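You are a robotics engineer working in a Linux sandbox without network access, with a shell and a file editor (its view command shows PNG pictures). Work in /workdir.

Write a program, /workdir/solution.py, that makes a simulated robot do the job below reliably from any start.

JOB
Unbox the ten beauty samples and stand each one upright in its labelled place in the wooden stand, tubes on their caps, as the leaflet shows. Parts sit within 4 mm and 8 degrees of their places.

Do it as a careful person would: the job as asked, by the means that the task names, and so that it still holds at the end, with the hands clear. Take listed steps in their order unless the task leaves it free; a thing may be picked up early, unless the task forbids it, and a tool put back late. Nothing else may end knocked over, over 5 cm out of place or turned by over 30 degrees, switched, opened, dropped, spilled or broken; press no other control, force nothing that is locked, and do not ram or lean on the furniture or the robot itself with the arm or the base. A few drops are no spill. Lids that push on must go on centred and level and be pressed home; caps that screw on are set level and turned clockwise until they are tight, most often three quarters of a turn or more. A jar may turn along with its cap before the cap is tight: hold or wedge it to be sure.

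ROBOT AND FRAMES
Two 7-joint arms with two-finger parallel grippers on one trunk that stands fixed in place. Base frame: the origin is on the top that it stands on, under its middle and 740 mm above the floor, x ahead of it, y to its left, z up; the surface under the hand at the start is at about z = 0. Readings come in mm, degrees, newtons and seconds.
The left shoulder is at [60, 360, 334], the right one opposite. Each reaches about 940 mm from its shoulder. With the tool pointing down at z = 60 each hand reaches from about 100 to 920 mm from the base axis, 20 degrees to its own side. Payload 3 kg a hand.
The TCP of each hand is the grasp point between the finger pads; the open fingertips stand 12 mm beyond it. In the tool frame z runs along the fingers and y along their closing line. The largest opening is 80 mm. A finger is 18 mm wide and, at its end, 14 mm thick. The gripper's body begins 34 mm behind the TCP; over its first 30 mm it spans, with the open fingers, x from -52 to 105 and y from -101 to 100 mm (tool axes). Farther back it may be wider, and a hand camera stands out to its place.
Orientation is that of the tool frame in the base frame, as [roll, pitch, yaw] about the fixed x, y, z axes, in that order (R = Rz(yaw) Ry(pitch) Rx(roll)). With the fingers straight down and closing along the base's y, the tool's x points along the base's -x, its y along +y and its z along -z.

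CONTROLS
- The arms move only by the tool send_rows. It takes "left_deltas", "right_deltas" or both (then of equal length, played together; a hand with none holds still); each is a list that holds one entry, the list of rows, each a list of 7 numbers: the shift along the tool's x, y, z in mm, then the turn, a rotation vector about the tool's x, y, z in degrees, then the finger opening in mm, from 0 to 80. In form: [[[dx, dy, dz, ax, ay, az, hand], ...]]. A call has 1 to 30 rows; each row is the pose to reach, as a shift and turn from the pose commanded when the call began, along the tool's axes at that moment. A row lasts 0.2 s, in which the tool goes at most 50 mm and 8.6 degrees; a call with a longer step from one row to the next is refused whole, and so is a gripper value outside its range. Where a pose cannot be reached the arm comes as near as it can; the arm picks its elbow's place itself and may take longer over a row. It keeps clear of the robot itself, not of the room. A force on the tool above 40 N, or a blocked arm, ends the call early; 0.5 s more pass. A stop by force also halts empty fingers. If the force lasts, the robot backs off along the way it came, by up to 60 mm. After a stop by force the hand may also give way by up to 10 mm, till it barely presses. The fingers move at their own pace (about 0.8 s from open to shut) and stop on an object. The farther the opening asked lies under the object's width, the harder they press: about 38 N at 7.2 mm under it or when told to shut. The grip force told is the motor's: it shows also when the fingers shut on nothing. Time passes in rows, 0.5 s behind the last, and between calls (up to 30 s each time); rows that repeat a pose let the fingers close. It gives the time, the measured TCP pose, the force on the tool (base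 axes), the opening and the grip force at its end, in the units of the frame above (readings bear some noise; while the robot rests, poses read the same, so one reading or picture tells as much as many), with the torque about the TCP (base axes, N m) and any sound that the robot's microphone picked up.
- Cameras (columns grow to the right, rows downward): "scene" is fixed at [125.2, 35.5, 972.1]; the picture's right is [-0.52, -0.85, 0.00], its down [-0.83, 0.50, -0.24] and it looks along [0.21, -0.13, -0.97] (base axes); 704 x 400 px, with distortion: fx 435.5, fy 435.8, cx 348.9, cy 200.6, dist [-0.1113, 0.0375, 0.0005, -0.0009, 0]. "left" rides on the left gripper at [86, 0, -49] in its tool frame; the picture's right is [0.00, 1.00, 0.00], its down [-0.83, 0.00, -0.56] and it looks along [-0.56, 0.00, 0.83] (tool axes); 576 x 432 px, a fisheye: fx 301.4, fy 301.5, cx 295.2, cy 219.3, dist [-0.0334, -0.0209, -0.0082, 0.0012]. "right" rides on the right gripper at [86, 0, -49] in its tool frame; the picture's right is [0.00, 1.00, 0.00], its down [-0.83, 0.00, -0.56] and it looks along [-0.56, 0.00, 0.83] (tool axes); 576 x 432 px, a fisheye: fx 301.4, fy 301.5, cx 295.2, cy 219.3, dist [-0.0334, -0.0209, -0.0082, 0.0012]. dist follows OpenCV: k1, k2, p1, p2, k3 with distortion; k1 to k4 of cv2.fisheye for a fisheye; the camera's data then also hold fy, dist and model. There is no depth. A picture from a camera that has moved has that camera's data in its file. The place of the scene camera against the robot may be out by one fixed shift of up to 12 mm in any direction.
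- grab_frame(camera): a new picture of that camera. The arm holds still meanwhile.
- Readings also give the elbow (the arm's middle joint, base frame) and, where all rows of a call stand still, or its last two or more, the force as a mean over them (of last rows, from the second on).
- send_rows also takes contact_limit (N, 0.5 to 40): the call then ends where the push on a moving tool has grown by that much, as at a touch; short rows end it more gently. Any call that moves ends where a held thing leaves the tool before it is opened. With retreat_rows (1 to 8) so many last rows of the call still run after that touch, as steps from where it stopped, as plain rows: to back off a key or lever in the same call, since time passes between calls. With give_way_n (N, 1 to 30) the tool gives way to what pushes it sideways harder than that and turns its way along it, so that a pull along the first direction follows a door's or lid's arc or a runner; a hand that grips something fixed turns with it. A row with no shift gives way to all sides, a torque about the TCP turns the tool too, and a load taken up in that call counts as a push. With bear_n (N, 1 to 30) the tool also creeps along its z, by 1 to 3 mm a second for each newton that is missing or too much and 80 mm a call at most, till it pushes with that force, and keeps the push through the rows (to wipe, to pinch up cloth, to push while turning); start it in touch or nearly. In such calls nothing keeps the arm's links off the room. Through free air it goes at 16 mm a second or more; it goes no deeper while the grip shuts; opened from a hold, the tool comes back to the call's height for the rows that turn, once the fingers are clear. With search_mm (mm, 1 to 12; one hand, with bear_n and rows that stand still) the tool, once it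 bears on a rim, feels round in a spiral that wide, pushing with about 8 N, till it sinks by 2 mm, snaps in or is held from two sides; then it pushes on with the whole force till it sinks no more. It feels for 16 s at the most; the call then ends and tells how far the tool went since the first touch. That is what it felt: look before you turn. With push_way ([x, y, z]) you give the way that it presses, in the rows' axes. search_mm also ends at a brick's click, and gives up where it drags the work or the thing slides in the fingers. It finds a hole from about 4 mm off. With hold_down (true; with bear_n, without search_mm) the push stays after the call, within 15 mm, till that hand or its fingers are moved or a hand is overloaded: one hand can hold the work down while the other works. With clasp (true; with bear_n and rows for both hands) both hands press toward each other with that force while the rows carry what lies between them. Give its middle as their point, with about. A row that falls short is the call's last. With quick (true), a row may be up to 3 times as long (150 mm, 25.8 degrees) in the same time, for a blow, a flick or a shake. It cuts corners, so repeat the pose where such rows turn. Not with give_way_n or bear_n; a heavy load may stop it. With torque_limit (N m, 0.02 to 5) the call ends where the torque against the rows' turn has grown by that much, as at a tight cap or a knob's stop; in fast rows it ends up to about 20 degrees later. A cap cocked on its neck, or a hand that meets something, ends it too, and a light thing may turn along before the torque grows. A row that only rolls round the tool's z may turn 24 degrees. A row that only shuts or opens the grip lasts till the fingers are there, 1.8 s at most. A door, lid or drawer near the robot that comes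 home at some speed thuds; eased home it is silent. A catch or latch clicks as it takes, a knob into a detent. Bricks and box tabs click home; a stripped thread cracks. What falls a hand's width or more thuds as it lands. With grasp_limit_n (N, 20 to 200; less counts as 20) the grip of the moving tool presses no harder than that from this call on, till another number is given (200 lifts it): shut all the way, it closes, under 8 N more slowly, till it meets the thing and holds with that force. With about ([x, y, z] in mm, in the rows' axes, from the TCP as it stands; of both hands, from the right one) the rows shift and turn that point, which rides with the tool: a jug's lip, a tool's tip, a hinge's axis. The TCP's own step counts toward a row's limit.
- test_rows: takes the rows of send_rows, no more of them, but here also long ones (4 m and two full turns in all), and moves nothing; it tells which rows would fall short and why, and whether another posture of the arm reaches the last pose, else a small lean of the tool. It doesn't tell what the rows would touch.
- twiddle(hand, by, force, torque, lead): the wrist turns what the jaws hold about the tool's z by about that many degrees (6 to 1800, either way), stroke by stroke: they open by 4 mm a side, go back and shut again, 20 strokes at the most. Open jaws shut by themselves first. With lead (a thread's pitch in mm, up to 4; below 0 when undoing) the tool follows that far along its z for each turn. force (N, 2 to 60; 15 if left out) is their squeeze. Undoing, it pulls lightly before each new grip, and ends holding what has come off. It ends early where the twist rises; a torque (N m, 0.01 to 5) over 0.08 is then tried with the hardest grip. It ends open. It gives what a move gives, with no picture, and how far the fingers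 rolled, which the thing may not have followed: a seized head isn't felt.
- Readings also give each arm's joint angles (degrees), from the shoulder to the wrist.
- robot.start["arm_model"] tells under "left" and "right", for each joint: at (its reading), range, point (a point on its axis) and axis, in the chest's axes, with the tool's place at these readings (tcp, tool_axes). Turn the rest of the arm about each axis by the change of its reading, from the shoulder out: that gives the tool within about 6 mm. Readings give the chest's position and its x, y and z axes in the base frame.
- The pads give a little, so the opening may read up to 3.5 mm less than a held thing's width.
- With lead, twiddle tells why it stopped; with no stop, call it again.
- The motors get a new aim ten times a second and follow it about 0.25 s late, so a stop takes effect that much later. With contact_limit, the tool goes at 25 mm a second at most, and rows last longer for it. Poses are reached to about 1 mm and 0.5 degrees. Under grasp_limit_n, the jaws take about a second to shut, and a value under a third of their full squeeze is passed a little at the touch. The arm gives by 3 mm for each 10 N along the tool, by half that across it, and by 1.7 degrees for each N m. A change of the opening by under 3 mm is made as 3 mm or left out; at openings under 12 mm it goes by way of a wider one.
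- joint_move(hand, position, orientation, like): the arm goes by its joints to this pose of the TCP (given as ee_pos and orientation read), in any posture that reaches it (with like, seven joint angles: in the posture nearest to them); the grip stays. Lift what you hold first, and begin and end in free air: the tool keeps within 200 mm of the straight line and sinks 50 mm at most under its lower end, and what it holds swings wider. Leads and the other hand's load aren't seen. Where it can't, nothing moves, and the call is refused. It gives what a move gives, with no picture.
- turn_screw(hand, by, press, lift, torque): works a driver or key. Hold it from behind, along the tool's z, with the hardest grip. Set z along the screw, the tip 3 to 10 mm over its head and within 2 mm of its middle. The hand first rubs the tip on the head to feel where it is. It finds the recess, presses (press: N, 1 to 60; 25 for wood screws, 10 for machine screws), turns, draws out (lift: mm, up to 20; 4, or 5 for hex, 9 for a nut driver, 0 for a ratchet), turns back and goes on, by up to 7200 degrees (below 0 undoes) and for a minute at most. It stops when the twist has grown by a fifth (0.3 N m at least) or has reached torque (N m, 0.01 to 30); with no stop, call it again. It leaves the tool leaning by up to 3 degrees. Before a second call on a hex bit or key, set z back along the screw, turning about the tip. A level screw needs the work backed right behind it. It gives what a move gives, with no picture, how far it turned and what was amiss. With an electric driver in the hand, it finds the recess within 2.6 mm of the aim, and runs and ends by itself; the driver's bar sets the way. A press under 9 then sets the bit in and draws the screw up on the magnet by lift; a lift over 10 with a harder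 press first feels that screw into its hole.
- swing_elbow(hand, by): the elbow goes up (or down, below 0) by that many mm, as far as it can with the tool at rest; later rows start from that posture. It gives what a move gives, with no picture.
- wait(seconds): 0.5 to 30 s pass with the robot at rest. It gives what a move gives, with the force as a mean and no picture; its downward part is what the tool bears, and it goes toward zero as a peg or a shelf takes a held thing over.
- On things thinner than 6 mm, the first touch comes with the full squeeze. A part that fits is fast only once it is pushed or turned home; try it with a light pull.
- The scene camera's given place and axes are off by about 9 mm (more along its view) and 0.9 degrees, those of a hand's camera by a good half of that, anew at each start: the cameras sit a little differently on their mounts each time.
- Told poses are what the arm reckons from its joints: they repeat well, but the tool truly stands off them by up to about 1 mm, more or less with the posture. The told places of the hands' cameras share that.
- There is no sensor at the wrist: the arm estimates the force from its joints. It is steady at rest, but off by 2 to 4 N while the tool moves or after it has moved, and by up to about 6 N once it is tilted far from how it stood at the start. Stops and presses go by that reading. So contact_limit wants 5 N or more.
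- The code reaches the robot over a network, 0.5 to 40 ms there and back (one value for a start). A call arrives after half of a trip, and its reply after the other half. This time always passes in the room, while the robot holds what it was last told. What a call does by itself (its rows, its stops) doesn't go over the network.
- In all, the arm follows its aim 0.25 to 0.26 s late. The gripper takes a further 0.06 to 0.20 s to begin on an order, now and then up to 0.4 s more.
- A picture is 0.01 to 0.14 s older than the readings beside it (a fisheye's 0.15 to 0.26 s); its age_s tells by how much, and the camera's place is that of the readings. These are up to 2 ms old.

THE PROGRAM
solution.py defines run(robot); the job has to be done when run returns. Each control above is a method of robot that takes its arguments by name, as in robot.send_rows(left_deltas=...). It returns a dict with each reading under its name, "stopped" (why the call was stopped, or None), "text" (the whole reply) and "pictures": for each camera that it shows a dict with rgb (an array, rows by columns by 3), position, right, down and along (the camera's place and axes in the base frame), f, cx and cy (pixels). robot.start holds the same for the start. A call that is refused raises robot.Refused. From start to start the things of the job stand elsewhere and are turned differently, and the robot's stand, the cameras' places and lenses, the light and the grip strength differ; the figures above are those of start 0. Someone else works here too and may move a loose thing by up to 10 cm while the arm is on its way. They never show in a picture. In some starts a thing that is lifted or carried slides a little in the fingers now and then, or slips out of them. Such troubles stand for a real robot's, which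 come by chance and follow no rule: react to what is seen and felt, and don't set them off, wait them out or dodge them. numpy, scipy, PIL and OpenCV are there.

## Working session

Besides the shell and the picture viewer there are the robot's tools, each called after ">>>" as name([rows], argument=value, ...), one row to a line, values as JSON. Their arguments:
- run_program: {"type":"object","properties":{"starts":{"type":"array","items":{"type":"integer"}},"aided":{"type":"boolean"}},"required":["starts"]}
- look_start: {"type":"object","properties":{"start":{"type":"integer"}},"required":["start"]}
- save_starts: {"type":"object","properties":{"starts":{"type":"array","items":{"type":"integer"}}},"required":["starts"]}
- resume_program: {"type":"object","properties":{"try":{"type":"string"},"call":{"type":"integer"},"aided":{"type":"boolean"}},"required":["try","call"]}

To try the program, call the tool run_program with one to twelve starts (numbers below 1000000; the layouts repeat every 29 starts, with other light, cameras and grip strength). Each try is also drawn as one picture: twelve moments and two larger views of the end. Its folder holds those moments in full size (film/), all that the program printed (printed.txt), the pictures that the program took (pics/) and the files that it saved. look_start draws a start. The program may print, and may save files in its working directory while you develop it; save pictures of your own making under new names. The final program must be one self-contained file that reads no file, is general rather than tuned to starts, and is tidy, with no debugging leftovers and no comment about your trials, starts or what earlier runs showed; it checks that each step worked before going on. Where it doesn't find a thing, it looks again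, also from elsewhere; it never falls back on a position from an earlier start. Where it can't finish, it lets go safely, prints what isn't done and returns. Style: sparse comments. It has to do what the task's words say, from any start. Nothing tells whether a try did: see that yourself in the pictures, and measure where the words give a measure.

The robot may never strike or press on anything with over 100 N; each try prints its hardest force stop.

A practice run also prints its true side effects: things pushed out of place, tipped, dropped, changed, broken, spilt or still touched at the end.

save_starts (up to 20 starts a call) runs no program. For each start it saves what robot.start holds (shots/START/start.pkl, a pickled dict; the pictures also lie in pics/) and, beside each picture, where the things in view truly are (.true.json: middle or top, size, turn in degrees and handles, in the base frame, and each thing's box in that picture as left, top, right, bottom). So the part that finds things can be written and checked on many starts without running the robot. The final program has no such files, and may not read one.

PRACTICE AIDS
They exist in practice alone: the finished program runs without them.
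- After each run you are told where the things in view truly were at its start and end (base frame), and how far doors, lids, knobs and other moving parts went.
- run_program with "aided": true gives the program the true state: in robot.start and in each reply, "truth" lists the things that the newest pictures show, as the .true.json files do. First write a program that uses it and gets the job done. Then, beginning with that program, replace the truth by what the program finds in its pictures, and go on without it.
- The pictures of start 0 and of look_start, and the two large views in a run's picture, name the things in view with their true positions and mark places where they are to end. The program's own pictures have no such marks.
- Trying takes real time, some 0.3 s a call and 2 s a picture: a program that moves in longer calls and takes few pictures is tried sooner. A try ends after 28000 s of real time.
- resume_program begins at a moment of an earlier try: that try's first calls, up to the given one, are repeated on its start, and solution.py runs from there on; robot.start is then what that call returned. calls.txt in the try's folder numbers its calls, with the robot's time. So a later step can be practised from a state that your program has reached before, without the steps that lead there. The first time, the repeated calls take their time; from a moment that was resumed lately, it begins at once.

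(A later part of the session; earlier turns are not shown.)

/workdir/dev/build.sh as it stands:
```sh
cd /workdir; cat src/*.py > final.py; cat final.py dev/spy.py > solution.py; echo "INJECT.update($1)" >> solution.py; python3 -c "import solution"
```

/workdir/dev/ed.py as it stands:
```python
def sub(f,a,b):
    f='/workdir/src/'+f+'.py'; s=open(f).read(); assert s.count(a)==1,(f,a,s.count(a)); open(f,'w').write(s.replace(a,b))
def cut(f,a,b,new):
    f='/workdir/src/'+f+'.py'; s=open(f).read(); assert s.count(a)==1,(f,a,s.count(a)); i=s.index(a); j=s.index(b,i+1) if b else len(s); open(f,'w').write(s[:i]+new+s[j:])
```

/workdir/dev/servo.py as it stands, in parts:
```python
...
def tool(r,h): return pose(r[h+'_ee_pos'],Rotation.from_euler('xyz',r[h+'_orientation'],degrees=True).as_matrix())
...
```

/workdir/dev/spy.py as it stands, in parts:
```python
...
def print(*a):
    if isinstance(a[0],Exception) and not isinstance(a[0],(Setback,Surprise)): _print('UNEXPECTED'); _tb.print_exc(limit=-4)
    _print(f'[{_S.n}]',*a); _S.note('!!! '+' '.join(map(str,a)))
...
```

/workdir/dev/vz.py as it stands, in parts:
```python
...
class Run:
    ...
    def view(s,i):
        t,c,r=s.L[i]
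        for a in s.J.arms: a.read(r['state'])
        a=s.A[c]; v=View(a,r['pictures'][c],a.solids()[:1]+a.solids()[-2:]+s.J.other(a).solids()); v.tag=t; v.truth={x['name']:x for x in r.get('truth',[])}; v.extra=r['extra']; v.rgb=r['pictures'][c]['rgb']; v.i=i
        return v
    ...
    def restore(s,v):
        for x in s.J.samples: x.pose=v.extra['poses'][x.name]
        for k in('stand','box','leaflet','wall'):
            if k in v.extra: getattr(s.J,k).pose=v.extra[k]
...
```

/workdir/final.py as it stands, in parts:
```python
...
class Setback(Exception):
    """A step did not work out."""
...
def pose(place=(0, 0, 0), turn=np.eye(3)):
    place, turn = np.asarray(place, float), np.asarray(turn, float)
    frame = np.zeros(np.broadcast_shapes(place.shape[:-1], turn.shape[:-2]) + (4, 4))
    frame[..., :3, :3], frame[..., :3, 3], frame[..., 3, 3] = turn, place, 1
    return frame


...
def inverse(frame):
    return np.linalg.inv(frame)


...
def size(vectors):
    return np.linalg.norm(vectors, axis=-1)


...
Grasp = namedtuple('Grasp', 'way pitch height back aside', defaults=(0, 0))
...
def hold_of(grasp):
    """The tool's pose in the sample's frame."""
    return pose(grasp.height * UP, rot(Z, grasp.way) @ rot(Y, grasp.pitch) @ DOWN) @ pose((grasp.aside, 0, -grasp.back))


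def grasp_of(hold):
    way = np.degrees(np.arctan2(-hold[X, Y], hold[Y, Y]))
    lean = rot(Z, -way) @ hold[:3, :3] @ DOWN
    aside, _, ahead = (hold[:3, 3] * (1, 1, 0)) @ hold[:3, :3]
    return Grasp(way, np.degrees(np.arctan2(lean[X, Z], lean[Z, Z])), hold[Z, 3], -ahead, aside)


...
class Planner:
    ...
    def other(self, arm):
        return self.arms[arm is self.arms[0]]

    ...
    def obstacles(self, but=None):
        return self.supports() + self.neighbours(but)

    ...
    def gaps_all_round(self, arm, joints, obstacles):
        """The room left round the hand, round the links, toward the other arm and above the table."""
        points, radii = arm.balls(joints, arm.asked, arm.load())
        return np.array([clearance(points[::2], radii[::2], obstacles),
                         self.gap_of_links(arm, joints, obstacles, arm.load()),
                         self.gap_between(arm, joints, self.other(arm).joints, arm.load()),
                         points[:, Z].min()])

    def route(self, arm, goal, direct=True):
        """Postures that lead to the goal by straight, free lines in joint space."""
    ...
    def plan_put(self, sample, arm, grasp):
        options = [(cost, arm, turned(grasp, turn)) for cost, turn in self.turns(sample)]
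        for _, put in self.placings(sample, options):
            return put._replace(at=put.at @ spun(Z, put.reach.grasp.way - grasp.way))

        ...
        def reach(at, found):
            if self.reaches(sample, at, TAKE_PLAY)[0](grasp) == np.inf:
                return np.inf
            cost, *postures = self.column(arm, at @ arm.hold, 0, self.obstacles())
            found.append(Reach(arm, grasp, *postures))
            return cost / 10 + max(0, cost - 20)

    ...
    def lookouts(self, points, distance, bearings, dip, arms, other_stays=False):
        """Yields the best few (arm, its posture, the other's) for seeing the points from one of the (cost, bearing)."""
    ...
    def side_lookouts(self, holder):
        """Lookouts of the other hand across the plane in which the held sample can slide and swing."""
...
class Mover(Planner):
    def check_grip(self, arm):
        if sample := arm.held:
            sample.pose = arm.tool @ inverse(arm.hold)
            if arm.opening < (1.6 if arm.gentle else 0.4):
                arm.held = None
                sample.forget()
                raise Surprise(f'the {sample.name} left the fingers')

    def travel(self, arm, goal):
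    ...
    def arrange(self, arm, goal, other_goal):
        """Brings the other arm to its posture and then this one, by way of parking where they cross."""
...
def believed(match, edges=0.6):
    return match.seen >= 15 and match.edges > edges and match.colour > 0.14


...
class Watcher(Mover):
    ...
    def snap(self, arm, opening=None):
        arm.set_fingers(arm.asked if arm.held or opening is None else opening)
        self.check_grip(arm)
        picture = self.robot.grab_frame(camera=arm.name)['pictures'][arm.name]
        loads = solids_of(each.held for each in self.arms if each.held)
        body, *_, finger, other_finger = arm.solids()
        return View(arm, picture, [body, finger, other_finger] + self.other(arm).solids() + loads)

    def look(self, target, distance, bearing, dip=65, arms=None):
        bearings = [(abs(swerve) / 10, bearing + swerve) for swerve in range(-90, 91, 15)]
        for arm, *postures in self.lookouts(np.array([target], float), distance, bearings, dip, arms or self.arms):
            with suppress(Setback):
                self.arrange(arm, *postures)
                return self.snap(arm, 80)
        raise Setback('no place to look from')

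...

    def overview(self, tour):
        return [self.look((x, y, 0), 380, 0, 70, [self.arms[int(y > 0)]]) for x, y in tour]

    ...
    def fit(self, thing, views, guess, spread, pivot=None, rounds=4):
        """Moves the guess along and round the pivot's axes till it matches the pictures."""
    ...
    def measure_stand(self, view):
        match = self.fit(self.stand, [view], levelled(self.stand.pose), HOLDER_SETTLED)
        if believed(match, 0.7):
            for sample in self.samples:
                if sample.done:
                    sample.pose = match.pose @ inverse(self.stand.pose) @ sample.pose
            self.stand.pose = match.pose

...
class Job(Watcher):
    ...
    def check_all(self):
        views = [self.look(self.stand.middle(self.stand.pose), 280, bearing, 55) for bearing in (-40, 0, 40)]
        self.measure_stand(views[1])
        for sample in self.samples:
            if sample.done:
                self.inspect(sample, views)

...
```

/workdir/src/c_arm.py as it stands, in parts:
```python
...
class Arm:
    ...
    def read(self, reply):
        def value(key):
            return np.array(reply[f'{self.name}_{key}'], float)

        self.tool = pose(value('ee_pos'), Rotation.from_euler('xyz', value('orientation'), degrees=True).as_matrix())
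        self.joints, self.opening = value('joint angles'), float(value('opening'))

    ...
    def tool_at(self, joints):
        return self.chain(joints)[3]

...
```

```bash
cd /workdir; sed -n 1,452p src/e_plan.py
```

```text
# ---------------------------------------------------------------- planning

# way: the turn of the hand about the sample's axis; pitch: its lean about the fingers' closing line.
Grasp = namedtuple('Grasp', 'way pitch height back aside', defaults=(0, 0))
Reach = namedtuple('Reach', 'arm grasp top other_posture')
Put = namedtuple('Put', 'reach at drop')
Drag = namedtuple('Drag', 'reach tool shift')
Meeting = namedtuple('Meeting', 'giver_posture taker_posture grasp')
SAFE_HEIGHT = TOPMOST + 30
TAKE_PLAY, RELEASE_PLAY = 4.5, 2.0
STANDOFF, LEAD_IN = 70, 40
REGRASP_COST = 22
BETWEEN_ARMS = (380, 0, 0)
MEETINGS = grid((340, 420, 500), (-70, 0, 70), range(0, 81, 20), range(-50, 51, 25), (-35, 0, 35))
PRESSES = grid((0.5, 0.25, 0.75), (0, -5, 5), range(0, 360, 15), (0, -8, 8, -16, 16, -30, 30))
WANTED_GAPS = (22, 22, 42, TOPMOST + 10)


def hold_of(grasp):
    """The tool's pose in the sample's frame."""
    return pose(grasp.height * UP, rot(Z, grasp.way) @ rot(Y, grasp.pitch) @ DOWN) @ pose((grasp.aside, 0, -grasp.back))


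def grasp_of(hold):
    way = np.degrees(np.arctan2(-hold[X, Y], hold[Y, Y]))
    lean = rot(Z, -way) @ hold[:3, :3] @ DOWN
    aside, _, ahead = (hold[:3, 3] * (1, 1, 0)) @ hold[:3, :3]
    return Grasp(way, np.degrees(np.arctan2(lean[X, Z], lean[Z, Z])), hold[Z, 3], -ahead, aside)


def turned(grasp, turn):
    return grasp._replace(way=(grasp.way + turn) % 360)


def sector(arm, grasp):
    return arm, round(grasp.way / 45) % 8, abs(grasp.pitch) > 50


def backed(tool, distance):
    return tool @ pose(-distance * UP)


def withdrawn(tool, distance):
    """The pose moved upward within the plane between the fingers."""
    return pose(distance * unit(UP - tool[:3, Y] * tool[Z, Y])) @ tool


def width_at_pads(sample, hold):
    points = carry(inverse(hold), sample.skin)
    between = (abs(points[:, X]) < 10) & (points[:, Z] > -9) & (points[:, Z] < FINGERTIP + 1)
    return np.ptp(points[between, Y]) if between.any() else 0.0


def by_edges(sample, hold):
    """Whether it is a sachet held across its width, which gives in the grip."""
    return sample.thin and abs(hold[Y, Y]) > 0.7


def meeting_play(sample, given):
    """A sachet that is held by its edges bows, so the other hand has to open wider."""
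    return TAKE_PLAY + 9 * by_edges(sample, given)


def fits_fingers(sample, hold, opening):
    width = width_at_pads(sample, hold)
    return opening > 0.4 and width > 0 and -4.5 < width - opening - PAD_GIVE < 4.5 + 10 * by_edges(sample, hold)


@cache
def opening_for(sample, grasp, play, upright=0):
    """The opening that lets the fingers slide on and off; upright: 1 or -1 if they do so along the sample's axis."""
    along = sample.skin[:, Z] - grasp.height
    passed = (abs(along) < 15) | (along * upright > 0) | (along * np.cos(np.radians(grasp.pitch)) > 0.64 * abs(along))
    width = 2 * abs(sample.skin[passed] @ hold_of(grasp)[:3, Y]).max()
    return float(np.clip(width + 2 * play, 14, 80))


@cache
def palm_clears(sample, grasp):
    palm = carry(hold_of(grasp), grid((-21, 0, 21), (-20, 0, 20), [-34]))
    return min(clearance(palm, 0, placed(pose(), sample.hulls)),
               clearance(sample.corners, 0, placed(hold_of(grasp), PALM[:3]))) > 3


def crowding(gap):
    return np.inf if gap < 1 else max(0.0, 8 - gap) ** 2 / 3 + 10 / gap ** 2


def by_cost(options, *stages):
    """Yields (cost, option), cheapest first; the stages' costs are worked out only as needed."""
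    heap = [(cost, 0, index, option) for index, (cost, option) in enumerate(options)]
    heapq.heapify(heap)
    while heap:
        cost, stage, index, option = heapq.heappop(heap)
        if stage == len(stages):
            yield cost, option
        elif (extra := stages[stage](*option)) < np.inf:
            heapq.heappush(heap, (cost + extra, stage + 1, index, option))


class Planner:
    """Knows what stands where, and finds grasps and ways that touch nothing."""

    def __init__(self, robot):
        self.robot = robot
        self.arms = [Arm(robot, name) for name in ('right', 'left')]
        self.samples = make_samples()
        self.stand = Thing('stand', STAND, marks=[rim(sample.hole) for sample in self.samples])
        self.box, self.leaflet, self.wall = Thing('box', BOX, 180), Thing('leaflet', LEAFLET), Thing('wall', WALL)
        self.unexplored, self.free_spots = [], []
        self.room = ROOM + placed(pose(robot.start['pictures']['scene']['position']), [block(*[(-50, 50)] * 3)])
        self.room += [(pose(arm.shoulder * (1, 1, 0) - (10, 0, 0)), ARM_BASE) for arm in self.arms]
        self.random = np.random.default_rng(0)
        self.parked = {arm: self.parking(arm) for arm in self.arms}

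    def other(self, arm):
        return self.arms[arm is self.arms[0]]

    def holding(self, sample):
        return next((arm for arm in self.arms if arm.held is sample), None)

    def supports(self):
        return self.room + self.unexplored + self.stand.solids() + self.box.solids()

    def neighbours(self, but=None):
        skipped = [but] + [arm.held for arm in self.arms]
        return solids_of(thing for thing in [self.leaflet, self.wall] + self.samples if thing not in skipped)

    def obstacles(self, but=None):
        return self.supports() + self.neighbours(but)

    def parking(self, arm):
        """Postures in which the arm keeps out of the other's way."""
        postures = [np.array([-bearing, *rest], float)
                    for rest in ((-20, 0, 135, 0, 65, -45), (-46, 0, 120, 0, 68, -45)) for bearing in (55, 30, 0)]
        gaps = [min(clearance(*arm.balls(joints, 80), self.room),
                    clearance(arm.links(joints)[8:], LINK_RADII[8:], self.room)) for joints in postures]
        return [joints for joints, gap in zip(postures, gaps) if gap > max(gaps) - 10]

    def gap_between(self, arm, joints, other_joints, load=None, hands=True):
        other = self.other(arm)
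        links, other_links = arm.links(joints), other.links(other_joints)
        gap = (gaps_to_links(links, other_links) - LINK_RADII).min()
        if gap > 300:
            return gap
        points, radii = arm.balls(joints, arm.asked, load)
        other_hand = hand_solids(other.tool_at(other_joints), other.asked)
        gap = min(gap, gaps_to_links(points[::3], other_links).min(), clearance(links, LINK_RADII, other_hand, 80))
        if hands and other.held:
            other_hand += placed(other.tool_at(other_joints) @ inverse(other.hold), other.held.hulls)
        return min(gap, clearance(points[::2], radii[::2], other_hand, 80)) if hands else gap

    def gap_of_links(self, arm, joints, obstacles, load=None):
        links = arm.links(joints)
        return min(clearance(links[8:], LINK_RADII[8:], obstacles),
                   (gaps_to_links(links[-4:], links[:11]) - LINK_RADII[-4:]).min(),
                   gaps_to_links(arm.balls(joints, 80, load)[0][::3], links[:12]).min())

    def gaps_all_round(self, arm, joints, obstacles):
        """The room left round the hand, round the links, toward the other arm and above the table."""
        points, radii = arm.balls(joints, arm.asked, arm.load())
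        return np.array([clearance(points[::2], radii[::2], obstacles),
                         self.gap_of_links(arm, joints, obstacles, arm.load()),
                         self.gap_between(arm, joints, self.other(arm).joints, arm.load()),
                         points[:, Z].min()])

    def route(self, arm, goal, direct=True):
        """Postures that lead to the goal by straight, free lines in joint space."""
        start, obstacles = arm.joints, self.obstacles()
        at_start, at_goal = (self.gaps_all_round(arm, end, obstacles) for end in (start, goal))
        needed = np.min([WANTED_GAPS, at_start - 3, at_goal - 3], 0)
        if at_goal.min() < 2:
            raise Setback(f'no room for the {arm.name} arm')

        def free(first, second):
            count = int(abs(second - first)[:6].max() / 4 + abs(second - first)[6] / 12) + 3
            return all((self.gaps_all_round(arm, joints, obstacles) >= needed).all()
                       for joints in self.random.permutation(np.linspace(first, second, count)[1:]))

        if direct and free(start, goal):
            return [goal]
        trees = [[start]], [[goal]]
        for count in range(600):
            grown, facing = trees[count % 2], trees[1 - count % 2]
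            via = start + self.random.uniform() * (goal - start) + self.random.normal(0, min(8 + count / 4, 45), 7)
            branch = min(grown, key=lambda path: size(path[-1] - via))
            via = branch[-1] + (via - branch[-1]) * min(1, self.random.uniform(30, 120) / size(via - branch[-1]))
            if arm.margin(via).min() > 8 and abs(via[4]) < 130 and free(branch[-1], via):
                grown.append(branch + [via])
                link = min(facing, key=lambda path: size(path[-1] - via))
                if free(via, link[-1]):
                    path = (branch + [via] + link[::-1])[::-1 if count % 2 else 1]
                    for index in range(len(path) - 2, 0, -1):
                        if len(path) > 3 and free(path[index - 1], path[index + 1]):
                            del path[index]
                    return path[1:]
        raise Setback(f'no free way for the {arm.name} arm')

    def column(self, arm, tool, lowest, obstacles):
        """(cost, top posture, other arm's posture) for the way straight up from a pose, till all is cleared."""
        for extra, rise in ((0, max(SAFE_HEIGHT - lowest, STANDOFF + 10)), (4, STANDOFF + 25)):
            if found := arm.follow([raised(tool, share * rise) for share in (0, 0.33, 0.66, 1)]):
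                break
        else:
            return np.inf, None, None
        strain, postures = found
        best = -np.inf, None
        for aside in self.parked[self.other(arm)]:
            gap = min(self.gap_between(arm, joints, aside) for joints in postures[::3])
            if gap > best[0] + 8:
                best = gap, aside
            if gap >= 60:
                break
        gap = min(best[0], *(self.gap_of_links(arm, joints, obstacles) for joints in postures[::3]))
        return extra + strain + crowding(gap / 3.5) + max(0, 50 - best[0]) / 5, postures[-1], best[1]

    def reaches(self, sample, at, play):
        """Cost functions for holding the sample at a pose: room for the hand, and the arm's posture."""
        supports, neighbours = self.supports(), self.neighbours(sample)
        lowest = carry(at, sample.corners)[:, Z].min()

        @cache
        def room(grasp, drop=0):
            tool, gaps = raised(at @ hold_of(grasp), drop), []
            for each in [tool] + [withdrawn(tool, LEAD_IN)] * int(abs(tool[Z, Y]) > 0.1):
                balls = hand_balls(each, opening_for(sample, grasp, play, round(at[Z, Z])))
                gaps += [clearance(*balls, neighbours, 8), 3 * (clearance(*balls, supports, 4) - 0.7)]
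            return crowding(min(gaps))

        @cache
        def posture(arm, grasp):
            tool = at @ hold_of(grasp)
            cost, top, aside = self.column(arm, tool, lowest, supports + neighbours)
            blind = hidden(carry(raised(tool, 35), [CAMERA_PLACE])[0], raised(at, 30)[None, :3, 3], neighbours).any()
            return cost + 4 * blind + 10 * sample.failures[sector(arm, grasp)], top, aside

        return room, posture

    def turns(self, sample):
        """(cost, turn): a sample may stand turned where its shape allows, though label to the front is best."""
        return [(12.0 * (turn != 0), turn) for turn in range(0, 360, max(sample.symmetry, 30))]

    def placings(self, sample, options):
        """Of options (cost, arm, grasp), yields (cost, put) for those that can stand the sample in its place."""
        seat = self.stand.pose @ sample.seat
        room, posture = self.reaches(sample, seat, RELEASE_PLAY)
        options = [(cost + drop / 4, (arm, grasp, drop)) for cost, arm, grasp in options
                   for drop in ((0,) if sample.thin else (0, 4, 8, 11))]
        seen = set()
        for cost, (arm, grasp, drop) in by_cost(options, lambda arm, grasp, drop: room(grasp, drop),
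                                                lambda arm, grasp, drop: posture(arm, grasp)[0]):
            if (arm, grasp) not in seen:
                seen.add((arm, grasp))
                yield cost, Put(Reach(arm, grasp, *posture(arm, grasp)[1:]), seat, drop)

    def top_grasps(self, sample, arms):
        pitches = (0, -10, 10) if sample.thin else range(-72, 73, 12)
        return [(min(abs(pitch) / 8, 6) + (height - sample.heights[0]) / 4, arm, Grasp(way, pitch, height))
                for arm in arms for way in sample.ways for height in sample.heights for pitch in pitches
                if (abs(pitch) < 40 or way % 30 == 0) and palm_clears(sample, Grasp(way, pitch, height))]

    def takings(self, sample, options):
        """Of options (cost, arm, grasp), yields (cost, reach) for those that can take the sample where it is."""
        room, posture = self.reaches(sample, sample.pose, TAKE_PLAY)
        options = [(cost, (arm, grasp)) for cost, arm, grasp in options]
        seen = set()
        for cost, (arm, grasp) in by_cost(options, lambda _, grasp: room(grasp), lambda *option: posture(*option)[0]):
            if (arm, grasp[:3]) not in seen:
                seen.add((arm, grasp[:3]))
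                yield cost, Reach(arm, grasp, *posture(arm, grasp)[1:])

    def plan_direct(self, sample):
        """The reach for a standing sample with which the same hand can put it in its place."""
        best, choice = np.inf, None
        for count, (cost, put) in enumerate(self.placings(sample, self.top_grasps(sample, self.arms))):
            if cost + 1 > best or (count > 40 and choice):
                break
            options = [(extra, put.reach.arm, turned(put.reach.grasp, -turn)) for extra, turn in self.turns(sample)]
            extra, take = next(self.takings(sample, options), (np.inf, None))
            if cost + extra < best:
                best, choice = cost + extra, take
        return choice

    def lying_grasps(self, sample):
        """Grasps from above for a sample that is not upright; the best leave its top end to the other hand."""
        heights = [(abs(height - sample.foot_hold) / 4, height) for height in (11, 15, 26, 34)
                   if height < np.clip(0.4 * sample.length, 12, sample.hulls[0].corners[:, Z].max())]
        heights += [(REGRASP_COST + abs(height - sample.length / 2) / 5, height)
                    for height in np.arange(sample.length - 12, heights[-1][1] + 4, -8)]
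        options = []
        for way, pitch in itertools.product(range(0, 360, 10 if sample.symmetry == 10 else 90), range(-180, 180, 10)):
            lean = 180 - tilt_of(sample.pose @ hold_of(Grasp(way, pitch, 0)))
            cost = lean / 10 + min(abs(abs(pitch) - 90), 180 - abs(pitch)) / 8 + 6 * (pitch > 0)
            grasps = [(cost + extra + 40 / (FINGERTIP - back), Grasp(way, pitch, height, back))
                      for extra, height in heights for back in (0, 3, 5, 6, 7, 8, 9, 10, 11) if lean < 45]
            options += [(cost, arm, grasp) for cost, grasp in grasps if palm_clears(sample, grasp) for arm in self.arms]
        return options

    def meeting(self, sample, giver, given, taken):
        """(cost, meeting) for passing the sample from one hand to the other in the air."""
        taker, obstacles = self.other(giver), self.obstacles(sample)
        holds = {giver: hold_of(given), taker: hold_of(taken)}
        options = []
        for x, y, slope, bearing, roll in MEETINGS:
            turn = rot(Z, taker.side * 90 + bearing) @ rot(Y, 90 - slope) @ rot(Z, roll - given.way)
            at = pose((x, y, 300), turn)
            cost = sum(((180 - tilt_of(at @ hold)) / 70) ** 2 for hold in holds.values())
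            options.append((cost + abs(x - 420) / 160 + abs(y) / 140 + abs(bearing) / 100 + abs(roll) / 100, (at, {})))

        def posture_of(arm):
            def stage(at, postures):
                tool = at @ holds[arm]
                found = arm.follow([tool, backed(tool, STANDOFF)])
                postures[arm] = found and found[1]
                return found[0] if found else np.inf
            return stage

        def room(_, postures):
            gaps = [self.gap_between(giver, postures[giver][0], postures[taker][0], hands=False)]
            for arm in (giver, taker):
                for joints in postures[arm]:
                    gaps += [clearance(*arm.balls(joints, 80), obstacles), self.gap_of_links(arm, joints, obstacles)]
            return crowding(min(gaps) / 5)

        for cost, (_, postures) in by_cost(options, posture_of(giver), posture_of(taker), room):
            return cost, Meeting(postures[giver][0], postures[taker][1], taken)
        return np.inf, None

    def plan_handover(self, sample, givings):
        """(reach, meeting): the best of the givings (cost, reach) after which the other hand can finish."""
        options = []
        for arm in self.arms:
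            takes = [(cost, take) for cost, take in givings if take.arm is not arm][:10]
            puts = itertools.islice(self.placings(sample, self.top_grasps(sample, [arm])), 40 * bool(takes))
            for (put_cost, put), (take_cost, take), (extra, turn) in itertools.product(puts, takes, self.turns(sample)):
                options.append((put_cost + take_cost + extra, (take, turned(put.reach.grasp, -turn))))

        def hands(take, taken):
            given = hold_of(take.grasp)
            giving = hand_solids(given, opening_for(sample, take.grasp, TAKE_PLAY))
            taking = hand_balls(hold_of(taken), opening_for(sample, taken, meeting_play(sample, given)))
            return crowding(clearance(*taking, giving, 12) / 1.5)

        best, choice = np.inf, (None, None)
        for count, (cost, (take, taken)) in enumerate(by_cost(options, hands)):
            if cost + 5 > best or count > (3 if best < np.inf else 15):
                break
            extra, meeting = self.meeting(sample, take.arm, take.grasp, taken)
            if cost + extra < best:
                best, choice = cost + extra, (take, meeting)
        return choice

    def plan_take(self, sample):
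        """A reach that leads on to the sample's place, or else any that frees the sample."""
        tilt = tilt_of(sample.pose)
        if tilt < 60 and (reach := self.plan_direct(sample)):
            return reach
        options = self.top_grasps(sample, self.arms) if tilt < 40 else self.lying_grasps(sample)
        takings = list(itertools.islice(self.takings(sample, options), 24))
        reaches = [reach for _, reach in takings]
        direct = (reach for reach in reaches if self.plan_put(sample, reach.arm, reach.grasp))
        return self.plan_handover(sample, takings)[0] or next(itertools.chain(direct, reaches), None)

    def shifts(self, sample, obstacles):
        """(cost, shift) for the ways in which a lying sample can slide; best are those that leave room to grip it."""
        skin, middle = carry(sample.pose, sample.skin), sample.middle(sample.pose)
        beside = [(at, hull) for at, hull in obstacles if carry(at, hull.corners)[:, Z].max() > skin[:, Z].min() + 6]
        heading = np.degrees(np.arctan2(sample.pose[Y, Z], sample.pose[X, Z]))
        opening = min(np.ptp(skin @ rot(Z, heading)[:, Y]) + 12, 80)
        hands = [hand_balls(pose(middle + 8 * UP, rot(Z, heading + turn) @ DOWN), opening) for turn in (0, 180)]
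        for bearing, distance in grid(range(0, 360, 15), (35, 60, 100, 150, 200)):
            shift = levelled(self.stand.pose)[:3, :3] @ rot(Z, bearing) @ (distance, 0, 0)
            gaps = [clearance(skin + share * shift, 0, beside, 25) for share in np.linspace(0, 1, 9)]
            if min(gaps) > min(gaps[0], 2) - 3:
                room = max(clearance(points + shift, radii, obstacles, 8) for points, radii in hands)
                far = distance / 15 + size(middle + shift - BETWEEN_ARMS) / 60
                yield min(crowding(room), 20) + (25 - gaps[-1]) / 2 + far, shift

    def plan_drag(self, sample):
        """A way to press on a sample that the fingers cannot get round, and to draw it into the open."""
        skin, obstacles = carry(sample.pose, sample.skin), self.obstacles(sample)
        across = unit(np.cross(sample.pose[:3, Z], UP))

        def room(tool):
            return crowding(clearance(*hand_balls(tool, 0), obstacles, 10) - 1.5) / 3

        presses = []
        for along, aside, turn, lean in PRESSES:
            spot = carry(sample.pose, [along * sample.length * UP])[0]
            spot[Z] = skin[size((skin - spot)[:, :2]) < 14, Z].max()
            tool = backed(pose(spot + aside * across, rot(Z, turn) @ rot(Y, lean) @ DOWN), FINGERTIP)
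            presses.append((room(tool) + abs(lean) / 6 + abs(aside) + 12 * abs(along - 0.5), tool))
        options = [(cost + extra, (tool, shift, [])) for cost, shift in self.shifts(sample, obstacles)
                   for extra, tool in presses if extra < np.inf]

        def room_after(share):
            return lambda tool, shift, _: room(pose(share * shift) @ tool) / 2

        def posture(tool, shift, found):
            grasp = grasp_of(inverse(sample.pose) @ tool)
            for arm in self.arms:
                cost, *postures = self.column(arm, tool, skin[:, Z].min(), obstacles)
                cost += self.column(arm, pose(shift) @ tool, skin[:, Z].min(), obstacles)[0]
                cost += 10 * sample.failures[sector(arm, grasp)]
                found.append((cost, Drag(Reach(arm, grasp, *postures), tool, shift)))
            found.sort(key=lambda pair: pair[0])
            return found[0][0] / 2

        for _, (*_, found) in by_cost(options, *map(room_after, (1, 0.5, 0.25, 0.75)), posture):
            return found[0][1]
        raise Setback(f'no way to get at the {sample.name}')

    def plan_put(self, sample, arm, grasp):
        options = [(cost, arm, turned(grasp, turn)) for cost, turn in self.turns(sample)]
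        for _, put in self.placings(sample, options):
            return put._replace(at=put.at @ spun(Z, put.reach.grasp.way - grasp.way))

    def plan_meeting(self, arm):
        return self.plan_handover(arm.held, [(0, Reach(arm, grasp_of(arm.hold), None, None))])[1]

    def plan_rest(self, arm):
        """A way to set the held sample down, on the foam if there is room, or else on the table."""
        sample, grasp, neighbours = arm.held, grasp_of(arm.hold), self.neighbours()
        around = neighbours + self.stand.solids() + self.box.solids() + self.room[1:]
        areas = (carry(self.box.pose, FOAM_SPOTS), neighbours), (self.free_spots, around)
        spots = [(clearance(spot[None] + 20 * UP, 0, solids, 120), spot) for area, solids in areas for spot in area]
        spots = [(size(spot - BETWEEN_ARMS) / 100 - gap / 30, spot) for gap, spot in spots if gap > 65]
        rests = [(tilt_of(rest) / 30 + drop / 2, raised(rest @ spun(Z, turn), drop))
                 for rest in sample.rests[int(sample.thin):] for _, turn in self.turns(sample) for drop in (0, 7, 14)]
        hanging = pose(turn=DOWN) @ inverse(arm.hold)
        rests.append((25, raised(hanging, max(FINGERTIP + 3, -carry(hanging, sample.corners)[:, Z].min()))))
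        options, restless = [], 3 * sample.failures['rest']
        for cost, rest in rests:
            lean, rest = 180 - tilt_of(rest @ arm.hold), pose(sample.middle(rest) * (-1, -1, 0)) @ rest
            cost += lean / 10
            options += [(cost + extra + self.random.uniform(0, restless), (pose(spot, rot(Z, angle)) @ rest, []))
                        for extra, spot in spots for angle in range(0, 360, 45) if lean < 95]

        def reach(at, found):
            if self.reaches(sample, at, TAKE_PLAY)[0](grasp) == np.inf:
                return np.inf
            cost, *postures = self.column(arm, at @ arm.hold, 0, self.obstacles())
            found.append(Reach(arm, grasp, *postures))
            return cost / 10 + max(0, cost - 20)

        for _, (at, found) in by_cost(options, reach):
            return Put(found[0], at, 0)
        raise Setback(f'no place to set the {sample.name} down')

    def lookouts(self, points, distance, bearings, dip, arms, other_stays=False):
```

```bash
cd /workdir; sed -n 110,209p src/c_arm.py; cat > dev/t71.py <<'E'
from vz import *
R=Run('036_start254'); J=R.J
i=[i for i,(t,c,r) in enumerate(R.L) if r['call']<=359][-1]; v=R.view(i); R.restore(v)
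st=[c for c in R.calls if c[0]==363][0][3]
r,l=J.arms
for a in J.arms: a.read(st); a.asked=a.opening; a.aim=a.tool
s=J.samples[9]; l.held=s; l.hold=hold_of(Grasp(0,12,62)); s.pose=l.tool@inverse(l.hold)
put=J.plan_put(s,l,grasp_of(l.hold)); print(put.reach.top,put.reach.other_posture,l.tool_at(put.reach.top)[:3,3], l.joints)
ob=J.obstacles()
for p in J.parked[r]:
    r.joints=p; r.tool=r.tool_at(p)
    print(p,J.gaps_all_round(l,put.reach.top,ob),J.gaps_all_round(l,l.joints,ob))
    print('   line',np.array([J.gaps_all_round(l,q,ob) for q in np.linspace(l.joints,put.reach.top,12)]).T.round())
    t=time.time()
    try: print('   ',np.array(J.route(l,put.reach.top)).round(),time.time()-t)
    except Setback as e: print(e,time.time()-t)
E
dev/py dev/t71.py
```

```text
        found = np.vstack(found)
        return found[(self.margin(found).min(-1) > 4) & (abs(found[:, 4]) < 125)]

    def strain(self, joints):
        """How awkward postures are: near a joint's end, stretched out, bent back, or with the elbow to the side."""
        tight = np.maximum(0, 1 - self.margin(joints) / (25, 20, 25, 15, 25, 20, 14))
        stretched = np.maximum(0, 1 - (joints[..., 3] - 27) / 35)
        twisted = (joints[..., [0, 2, 4]] / (130, 70, 90)) ** 2
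        bent_back = np.maximum(0, (-50, 15) - joints[..., [1, 5]]) / (15, 12)
        return 10 * (tight ** 2).sum(-1) + 10 * stretched ** 2 + twisted.sum(-1) + (bent_back ** 2).sum(-1)

    def follow(self, tools):
        """(strain, postures) for passing smoothly through the poses, or None."""
        costs = trails = None
        for tool in tools:
            found = self.postures(tool)
            if not len(found):
                return None
            strain = self.strain(found) / len(tools)
            kept = np.argsort(strain)[:60]
            found, strain = found[kept], strain[kept]
            if trails is None:
                costs, trails = strain, found[:, None]
            else:
                total = costs + (size(found[:, None] - trails[:, -1]) / 45) ** 4
                costs = total.min(1) + strain
                trails = np.concatenate([trails[total.argmin(1)], found[:, None]], 1)
        return costs.min(), trails[costs.argmin()]

    def balls(self, joints, opening, load=None):
        """Balls that cover the hand and its load, given as (sample, hold)."""
        tool = self.tool_at(joints)
        points, radii = hand_balls(tool, opening)
        if load:
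            sample, hold = load
            points = np.vstack([points, carry(tool @ inverse(hold), sample.skin[::3])])
            radii = np.r_[radii, np.full(len(points) - len(radii), 2.0)]
        return points, radii

    def load(self):
        return (self.held, self.hold) if self.held else None

    def solids(self):
        return hand_solids(self.tool, self.opening)

    def rows(self, goals, openings=None, **limits):
        """Moves through the poses, one row each; tells whether the last one was reached."""
        openings = openings or [self.asked] * len(goals)
        rows = [[*map(float, step_between(self.aim, goal)), float(opening)] for goal, opening in zip(goals, openings)]
        reply = self.robot.send_rows(**{f'{self.name}_deltas': [rows]}, **limits)
        self.read(reply)
        self.asked = openings[-1]
        miss = step_between(goals[-1], self.tool)
        reached = not reply['stopped'] and size(miss[:3]) < 4 and size(miss[3:]) < 3
        self.aim = goals[-1] if reached else self.tool
        return reached

    def line(self, start, goal, pace):
        step = step_between(start, goal)
        count = int(np.clip(np.ceil(max(size(step[:3]) / pace, size(step[3:]) / 6)), 1, 24))
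        return list(start @ from_step(np.outer(np.arange(1, count + 1) / count, step)))

    def glide(self, goal, pace=30, opening=None, **limits):
        goals = self.line(self.aim, goal, pace) + [goal]
        return self.rows(goals, None if opening is None else [opening] * len(goals), **limits)

    def trimmed(self, goal):
        """The goal, with half of what the motors now leave over taken out."""
        return pose((self.aim[:3, 3] - self.tool[:3, 3]) / 2) @ goal

    def set_fingers(self, opening):
        self.rows([self.aim], [opening])

    def grip(self, gently):
        limit = {} if gently == self.gentle else {'grasp_limit_n': 20 if gently else 200}
        self.gentle = gently
        self.rows([self.aim], [0], **limit)

    def downward(self):
        return (-UP @ self.aim[:3, :3]).tolist()

    def feel_for_hole(self):
        self.rows([self.aim] * 2, bear_n=6, search_mm=3.5, push_way=self.downward())
        self.aim = self.tool

    def swing(self, joints, splits=3):
        """Goes to the posture by the joints, in shorter pieces where that is refused; tells whether it got there."""
        goal = self.tool_at(joints)
        angles = Rotation.from_matrix(goal[:3, :3]).as_euler('xyz', degrees=True)
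        try:
            reply = self.robot.joint_move(hand=self.name, position=goal[:3, 3].tolist(), orientation=angles.tolist(),
                                          like=joints.tolist())
        except self.robot.Refused:
            if abs(joints - self.joints).max() < 15:
                return self.glide(goal)
            return splits > 0 and self.swing((self.joints + joints) / 2, splits - 1) and self.swing(joints, splits - 1)
        self.read(reply)
        reached = not reply['stopped'] and size(self.tool[:3, 3] - goal[:3, 3]) < 6
        self.aim = goal if reached else self.tool
        return reached
[66.64 60.98 11.63 38.94  1.37 84.3  72.5 ] [  0. -20.   0. 135.   0.  65. -45.] [ 274.44 -392.67  227.04] [-52.7 -20.   -2.1 135.   -0.8  64.9 -44.1]
[-55. -20.   0. 135.   0.  65. -45.] [ 40.   40.   28.9 165. ] [ 40.    40.   485.27 302.15]
   line [[ 40.  40.  40.  26. -39. -77. -84. -57. -17.  40.  40.  40.]
 [ 40.  40.  40.  21. -45. -85. -94. -71. -16.  40.  40.  40.]
 [485. 512. 504. 499. 497. 497. 468. 430. 360.  80.  80.  29.]
 [302. 312. 317. 316. 310. 300. 285. 267. 245. 220. 194. 165.]]
    [[ -5.  -9.  27.  96.  12.  77. -13.]
 [ 67.  61.  12.  39.   1.  84.  72.]] 0.2860269546508789
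[-30. -20.   0. 135.   0.  65. -45.] [ 40.   40.   52.2 165. ] [ 40.    40.   487.21 302.15]
   line [[ 40.  40.  40.  26. -39. -77. -84. -57. -17.  40.  40.  40.]
 [ 40.  40.  40.  21. -45. -85. -94. -71. -16.  40.  40.  40.]
 [487. 491. 483. 478. 475. 475. 470. 400.  80.  80.  50.  52.]
 [302. 312. 317. 316. 310. 300. 285. 267. 245. 220. 194. 165.]]
    [[-32.  -9.   3. 110. -19.  71. -15.]
 [  2.   2.  24. 122. -16.  84.  10.]
 [ 58.  39.  -3.  72.   6.  91.  78.]
 [ 67.  61.  12.  39.   1.  84.  72.]] 0.3666718006134033
[  0. -20.   0. 135.   0.  65. -45.] [ 40.    40.    30.93 165.  ] [ 40.    40.   494.13 302.15]
   line [[ 40.  40.  40.  26. -39. -77. -84. -57. -17.  40.  40.  40.]
 [ 40.  40.  40.  21. -45. -85. -94. -71. -16.  40.  40.  40.]
 [494. 484. 475. 469. 465. 452. 343.  80.  80.  -6. -61.  31.]
 [302. 312. 317. 316. 310. 300. 285. 267. 245. 220. 194. 165.]]
no free way for the left arm 2.6910712718963623
[-55. -46.   0. 120.   0.  68. -45.] [ 40.   40.   28.9 165. ] [ 40.    40.   380.74 302.15]
   line [[ 40.  40.  40.  26. -39. -77. -84. -57. -17.  40.  40.  40.]
 [ 40.  40.  40.  21. -45. -85. -94. -71. -16.  40.  40.  40.]
 [381. 407. 428. 436. 431. 414. 388. 352. 310.  80.  80.  29.]
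 [302. 312. 317. 316. 310. 300. 285. 267. 245. 220. 194. 165.]]
    [[  0. -25.   6. 115.  30.  78.   4.]
 [ 54.  40.   6.  59.   1.  87.  53.]
 [ 67.  61.  12.  39.   1.  84.  72.]] 0.5195446014404297
[-30. -46.   0. 120.   0.  68. -45.] [ 40.   40.   52.2 165. ] [ 40.    40.   423.68 302.15]
   line [[ 40.  40.  40.  26. -39. -77. -84. -57. -17.  40.  40.  40.]
 [ 40.  40.  40.  21. -45. -85. -94. -71. -16.  40.  40.  40.]
 [424. 451. 474. 478. 475. 475. 454. 420. 366.  80.  80.  52.]
 [302. 312. 317. 316. 310. 300. 285. 267. 245. 220. 194. 165.]]
    [[-36. -28.  32. 141.  22. 104. -41.]
 [ 67.  61.  12.  39.   1.  84.  72.]] 0.6854739189147949
[  0. -46.   0. 120.   0.  68. -45.] [ 40.   40.   52.2 165. ] [ 40.    40.   494.13 302.15]
   line [[ 40.  40.  40.  26. -39. -77. -84. -57. -17.  40.  40.  40.]
 [ 40.  40.  40.  21. -45. -85. -94. -71. -16.  40.  40.  40.]
 [494. 484. 475. 469. 465. 464. 460. 386. 316.  80.  80.  52.]
 [302. 312. 317. 316. 310. 300. 285. 267. 245. 220. 194. 165.]]
    [[  0. -16.  25. 106.  11.  97.  42.]
 [ 67.  61.  12.  39.   1.  84.  72.]] 0.9463443756103516
```

```bash
cd /workdir; cat > dev/e34.py <<'E'
from ed import *
sub('e_plan','''        postures = [np.array([-bearing, *rest], float)
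                    for rest in ((-20, 0, 135, 0, 65, -45), (-46, 0, 120, 0, 68, -45)) for bearing in (55, 30, 0)]
''','''        low, high = (-20, 0, 135, 0, 65, -45), (-46, 0, 120, 0, 68, -45)
        postures = np.array([(-55, *low), (-30, *low), (-55, *high), (-30, *high), (0, *high), (0, *low)], float)
''')
cut('g_watch','    def look(self','    def overview','''    def tie(self, view):
        """Makes up for the arm's own error by way of the stand, if the picture shows that well."""
        match = self.fit(self.stand, [view], self.stand.pose, (2, 2, 2, 0.2, 0.2, 0.3))
        if match.seen > 150 and believed(match, 0.7):
            view.tool = self.stand.pose @ inverse(match.pose) @ view.tool
        return view

    def look(self, target, distance, bearing, dip=65, arms=None):
        bearings = [(abs(swerve) / 10, bearing + swerve) for swerve in range(-90, 91, 15)]
        at_stand = self.surveyed and size(target - self.stand.pose[:3, 3]) < 200
        for arm, *postures in self.lookouts(np.array([target], float), distance, bearings, dip, arms or self.arms):
            with suppress(Setback):
                self.arrange(arm, *postures)
                view = self.snap(arm, 80)
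                return self.tie(view) if at_stand else view
        raise Setback('no place to look from')

    def side_views(self, holder):
        """The other hand's picture of the held sample, if it can take one."""
        views, aside = [], self.other(holder).joints
        for arm, joints, _ in self.side_lookouts(holder):
            with suppress(Setback):
                self.travel(arm, joints)
                views.append(self.tie(self.snap(arm, 80)))
                break
        self.travel(self.other(holder), aside)
        self.check_grip(holder)
        return views

''')
sub('h_job','''        self.measure_stand(views[1])
''','')
E
cd dev; ./py e34.py; cd ..; grep -n "surveyed" src/*.py
```

```text
src/g_watch.py:85:        self.calibrated = self.surveyed = self.just_surveyed = False
src/g_watch.py:104:        at_stand = self.surveyed and size(target - self.stand.pose[:3, 3]) < 200
src/g_watch.py:319:        self.surveyed = self.just_surveyed = True
src/g_watch.py:394:        for holder in () if self.just_surveyed else (self.stand, self.box):
src/g_watch.py:397:                self.surveyed = False
src/h_job.py:33:        self.just_surveyed = False
src/h_job.py:157:        if not self.surveyed:
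src/h_job.py:214:            if self.surveyed:
```

```bash
cd /workdir; sh dev/build.sh; dev/py dev/lint.py | tail -2
```

```text
unused arg posture found
2092 lines; >120: 0 >130: 0
```

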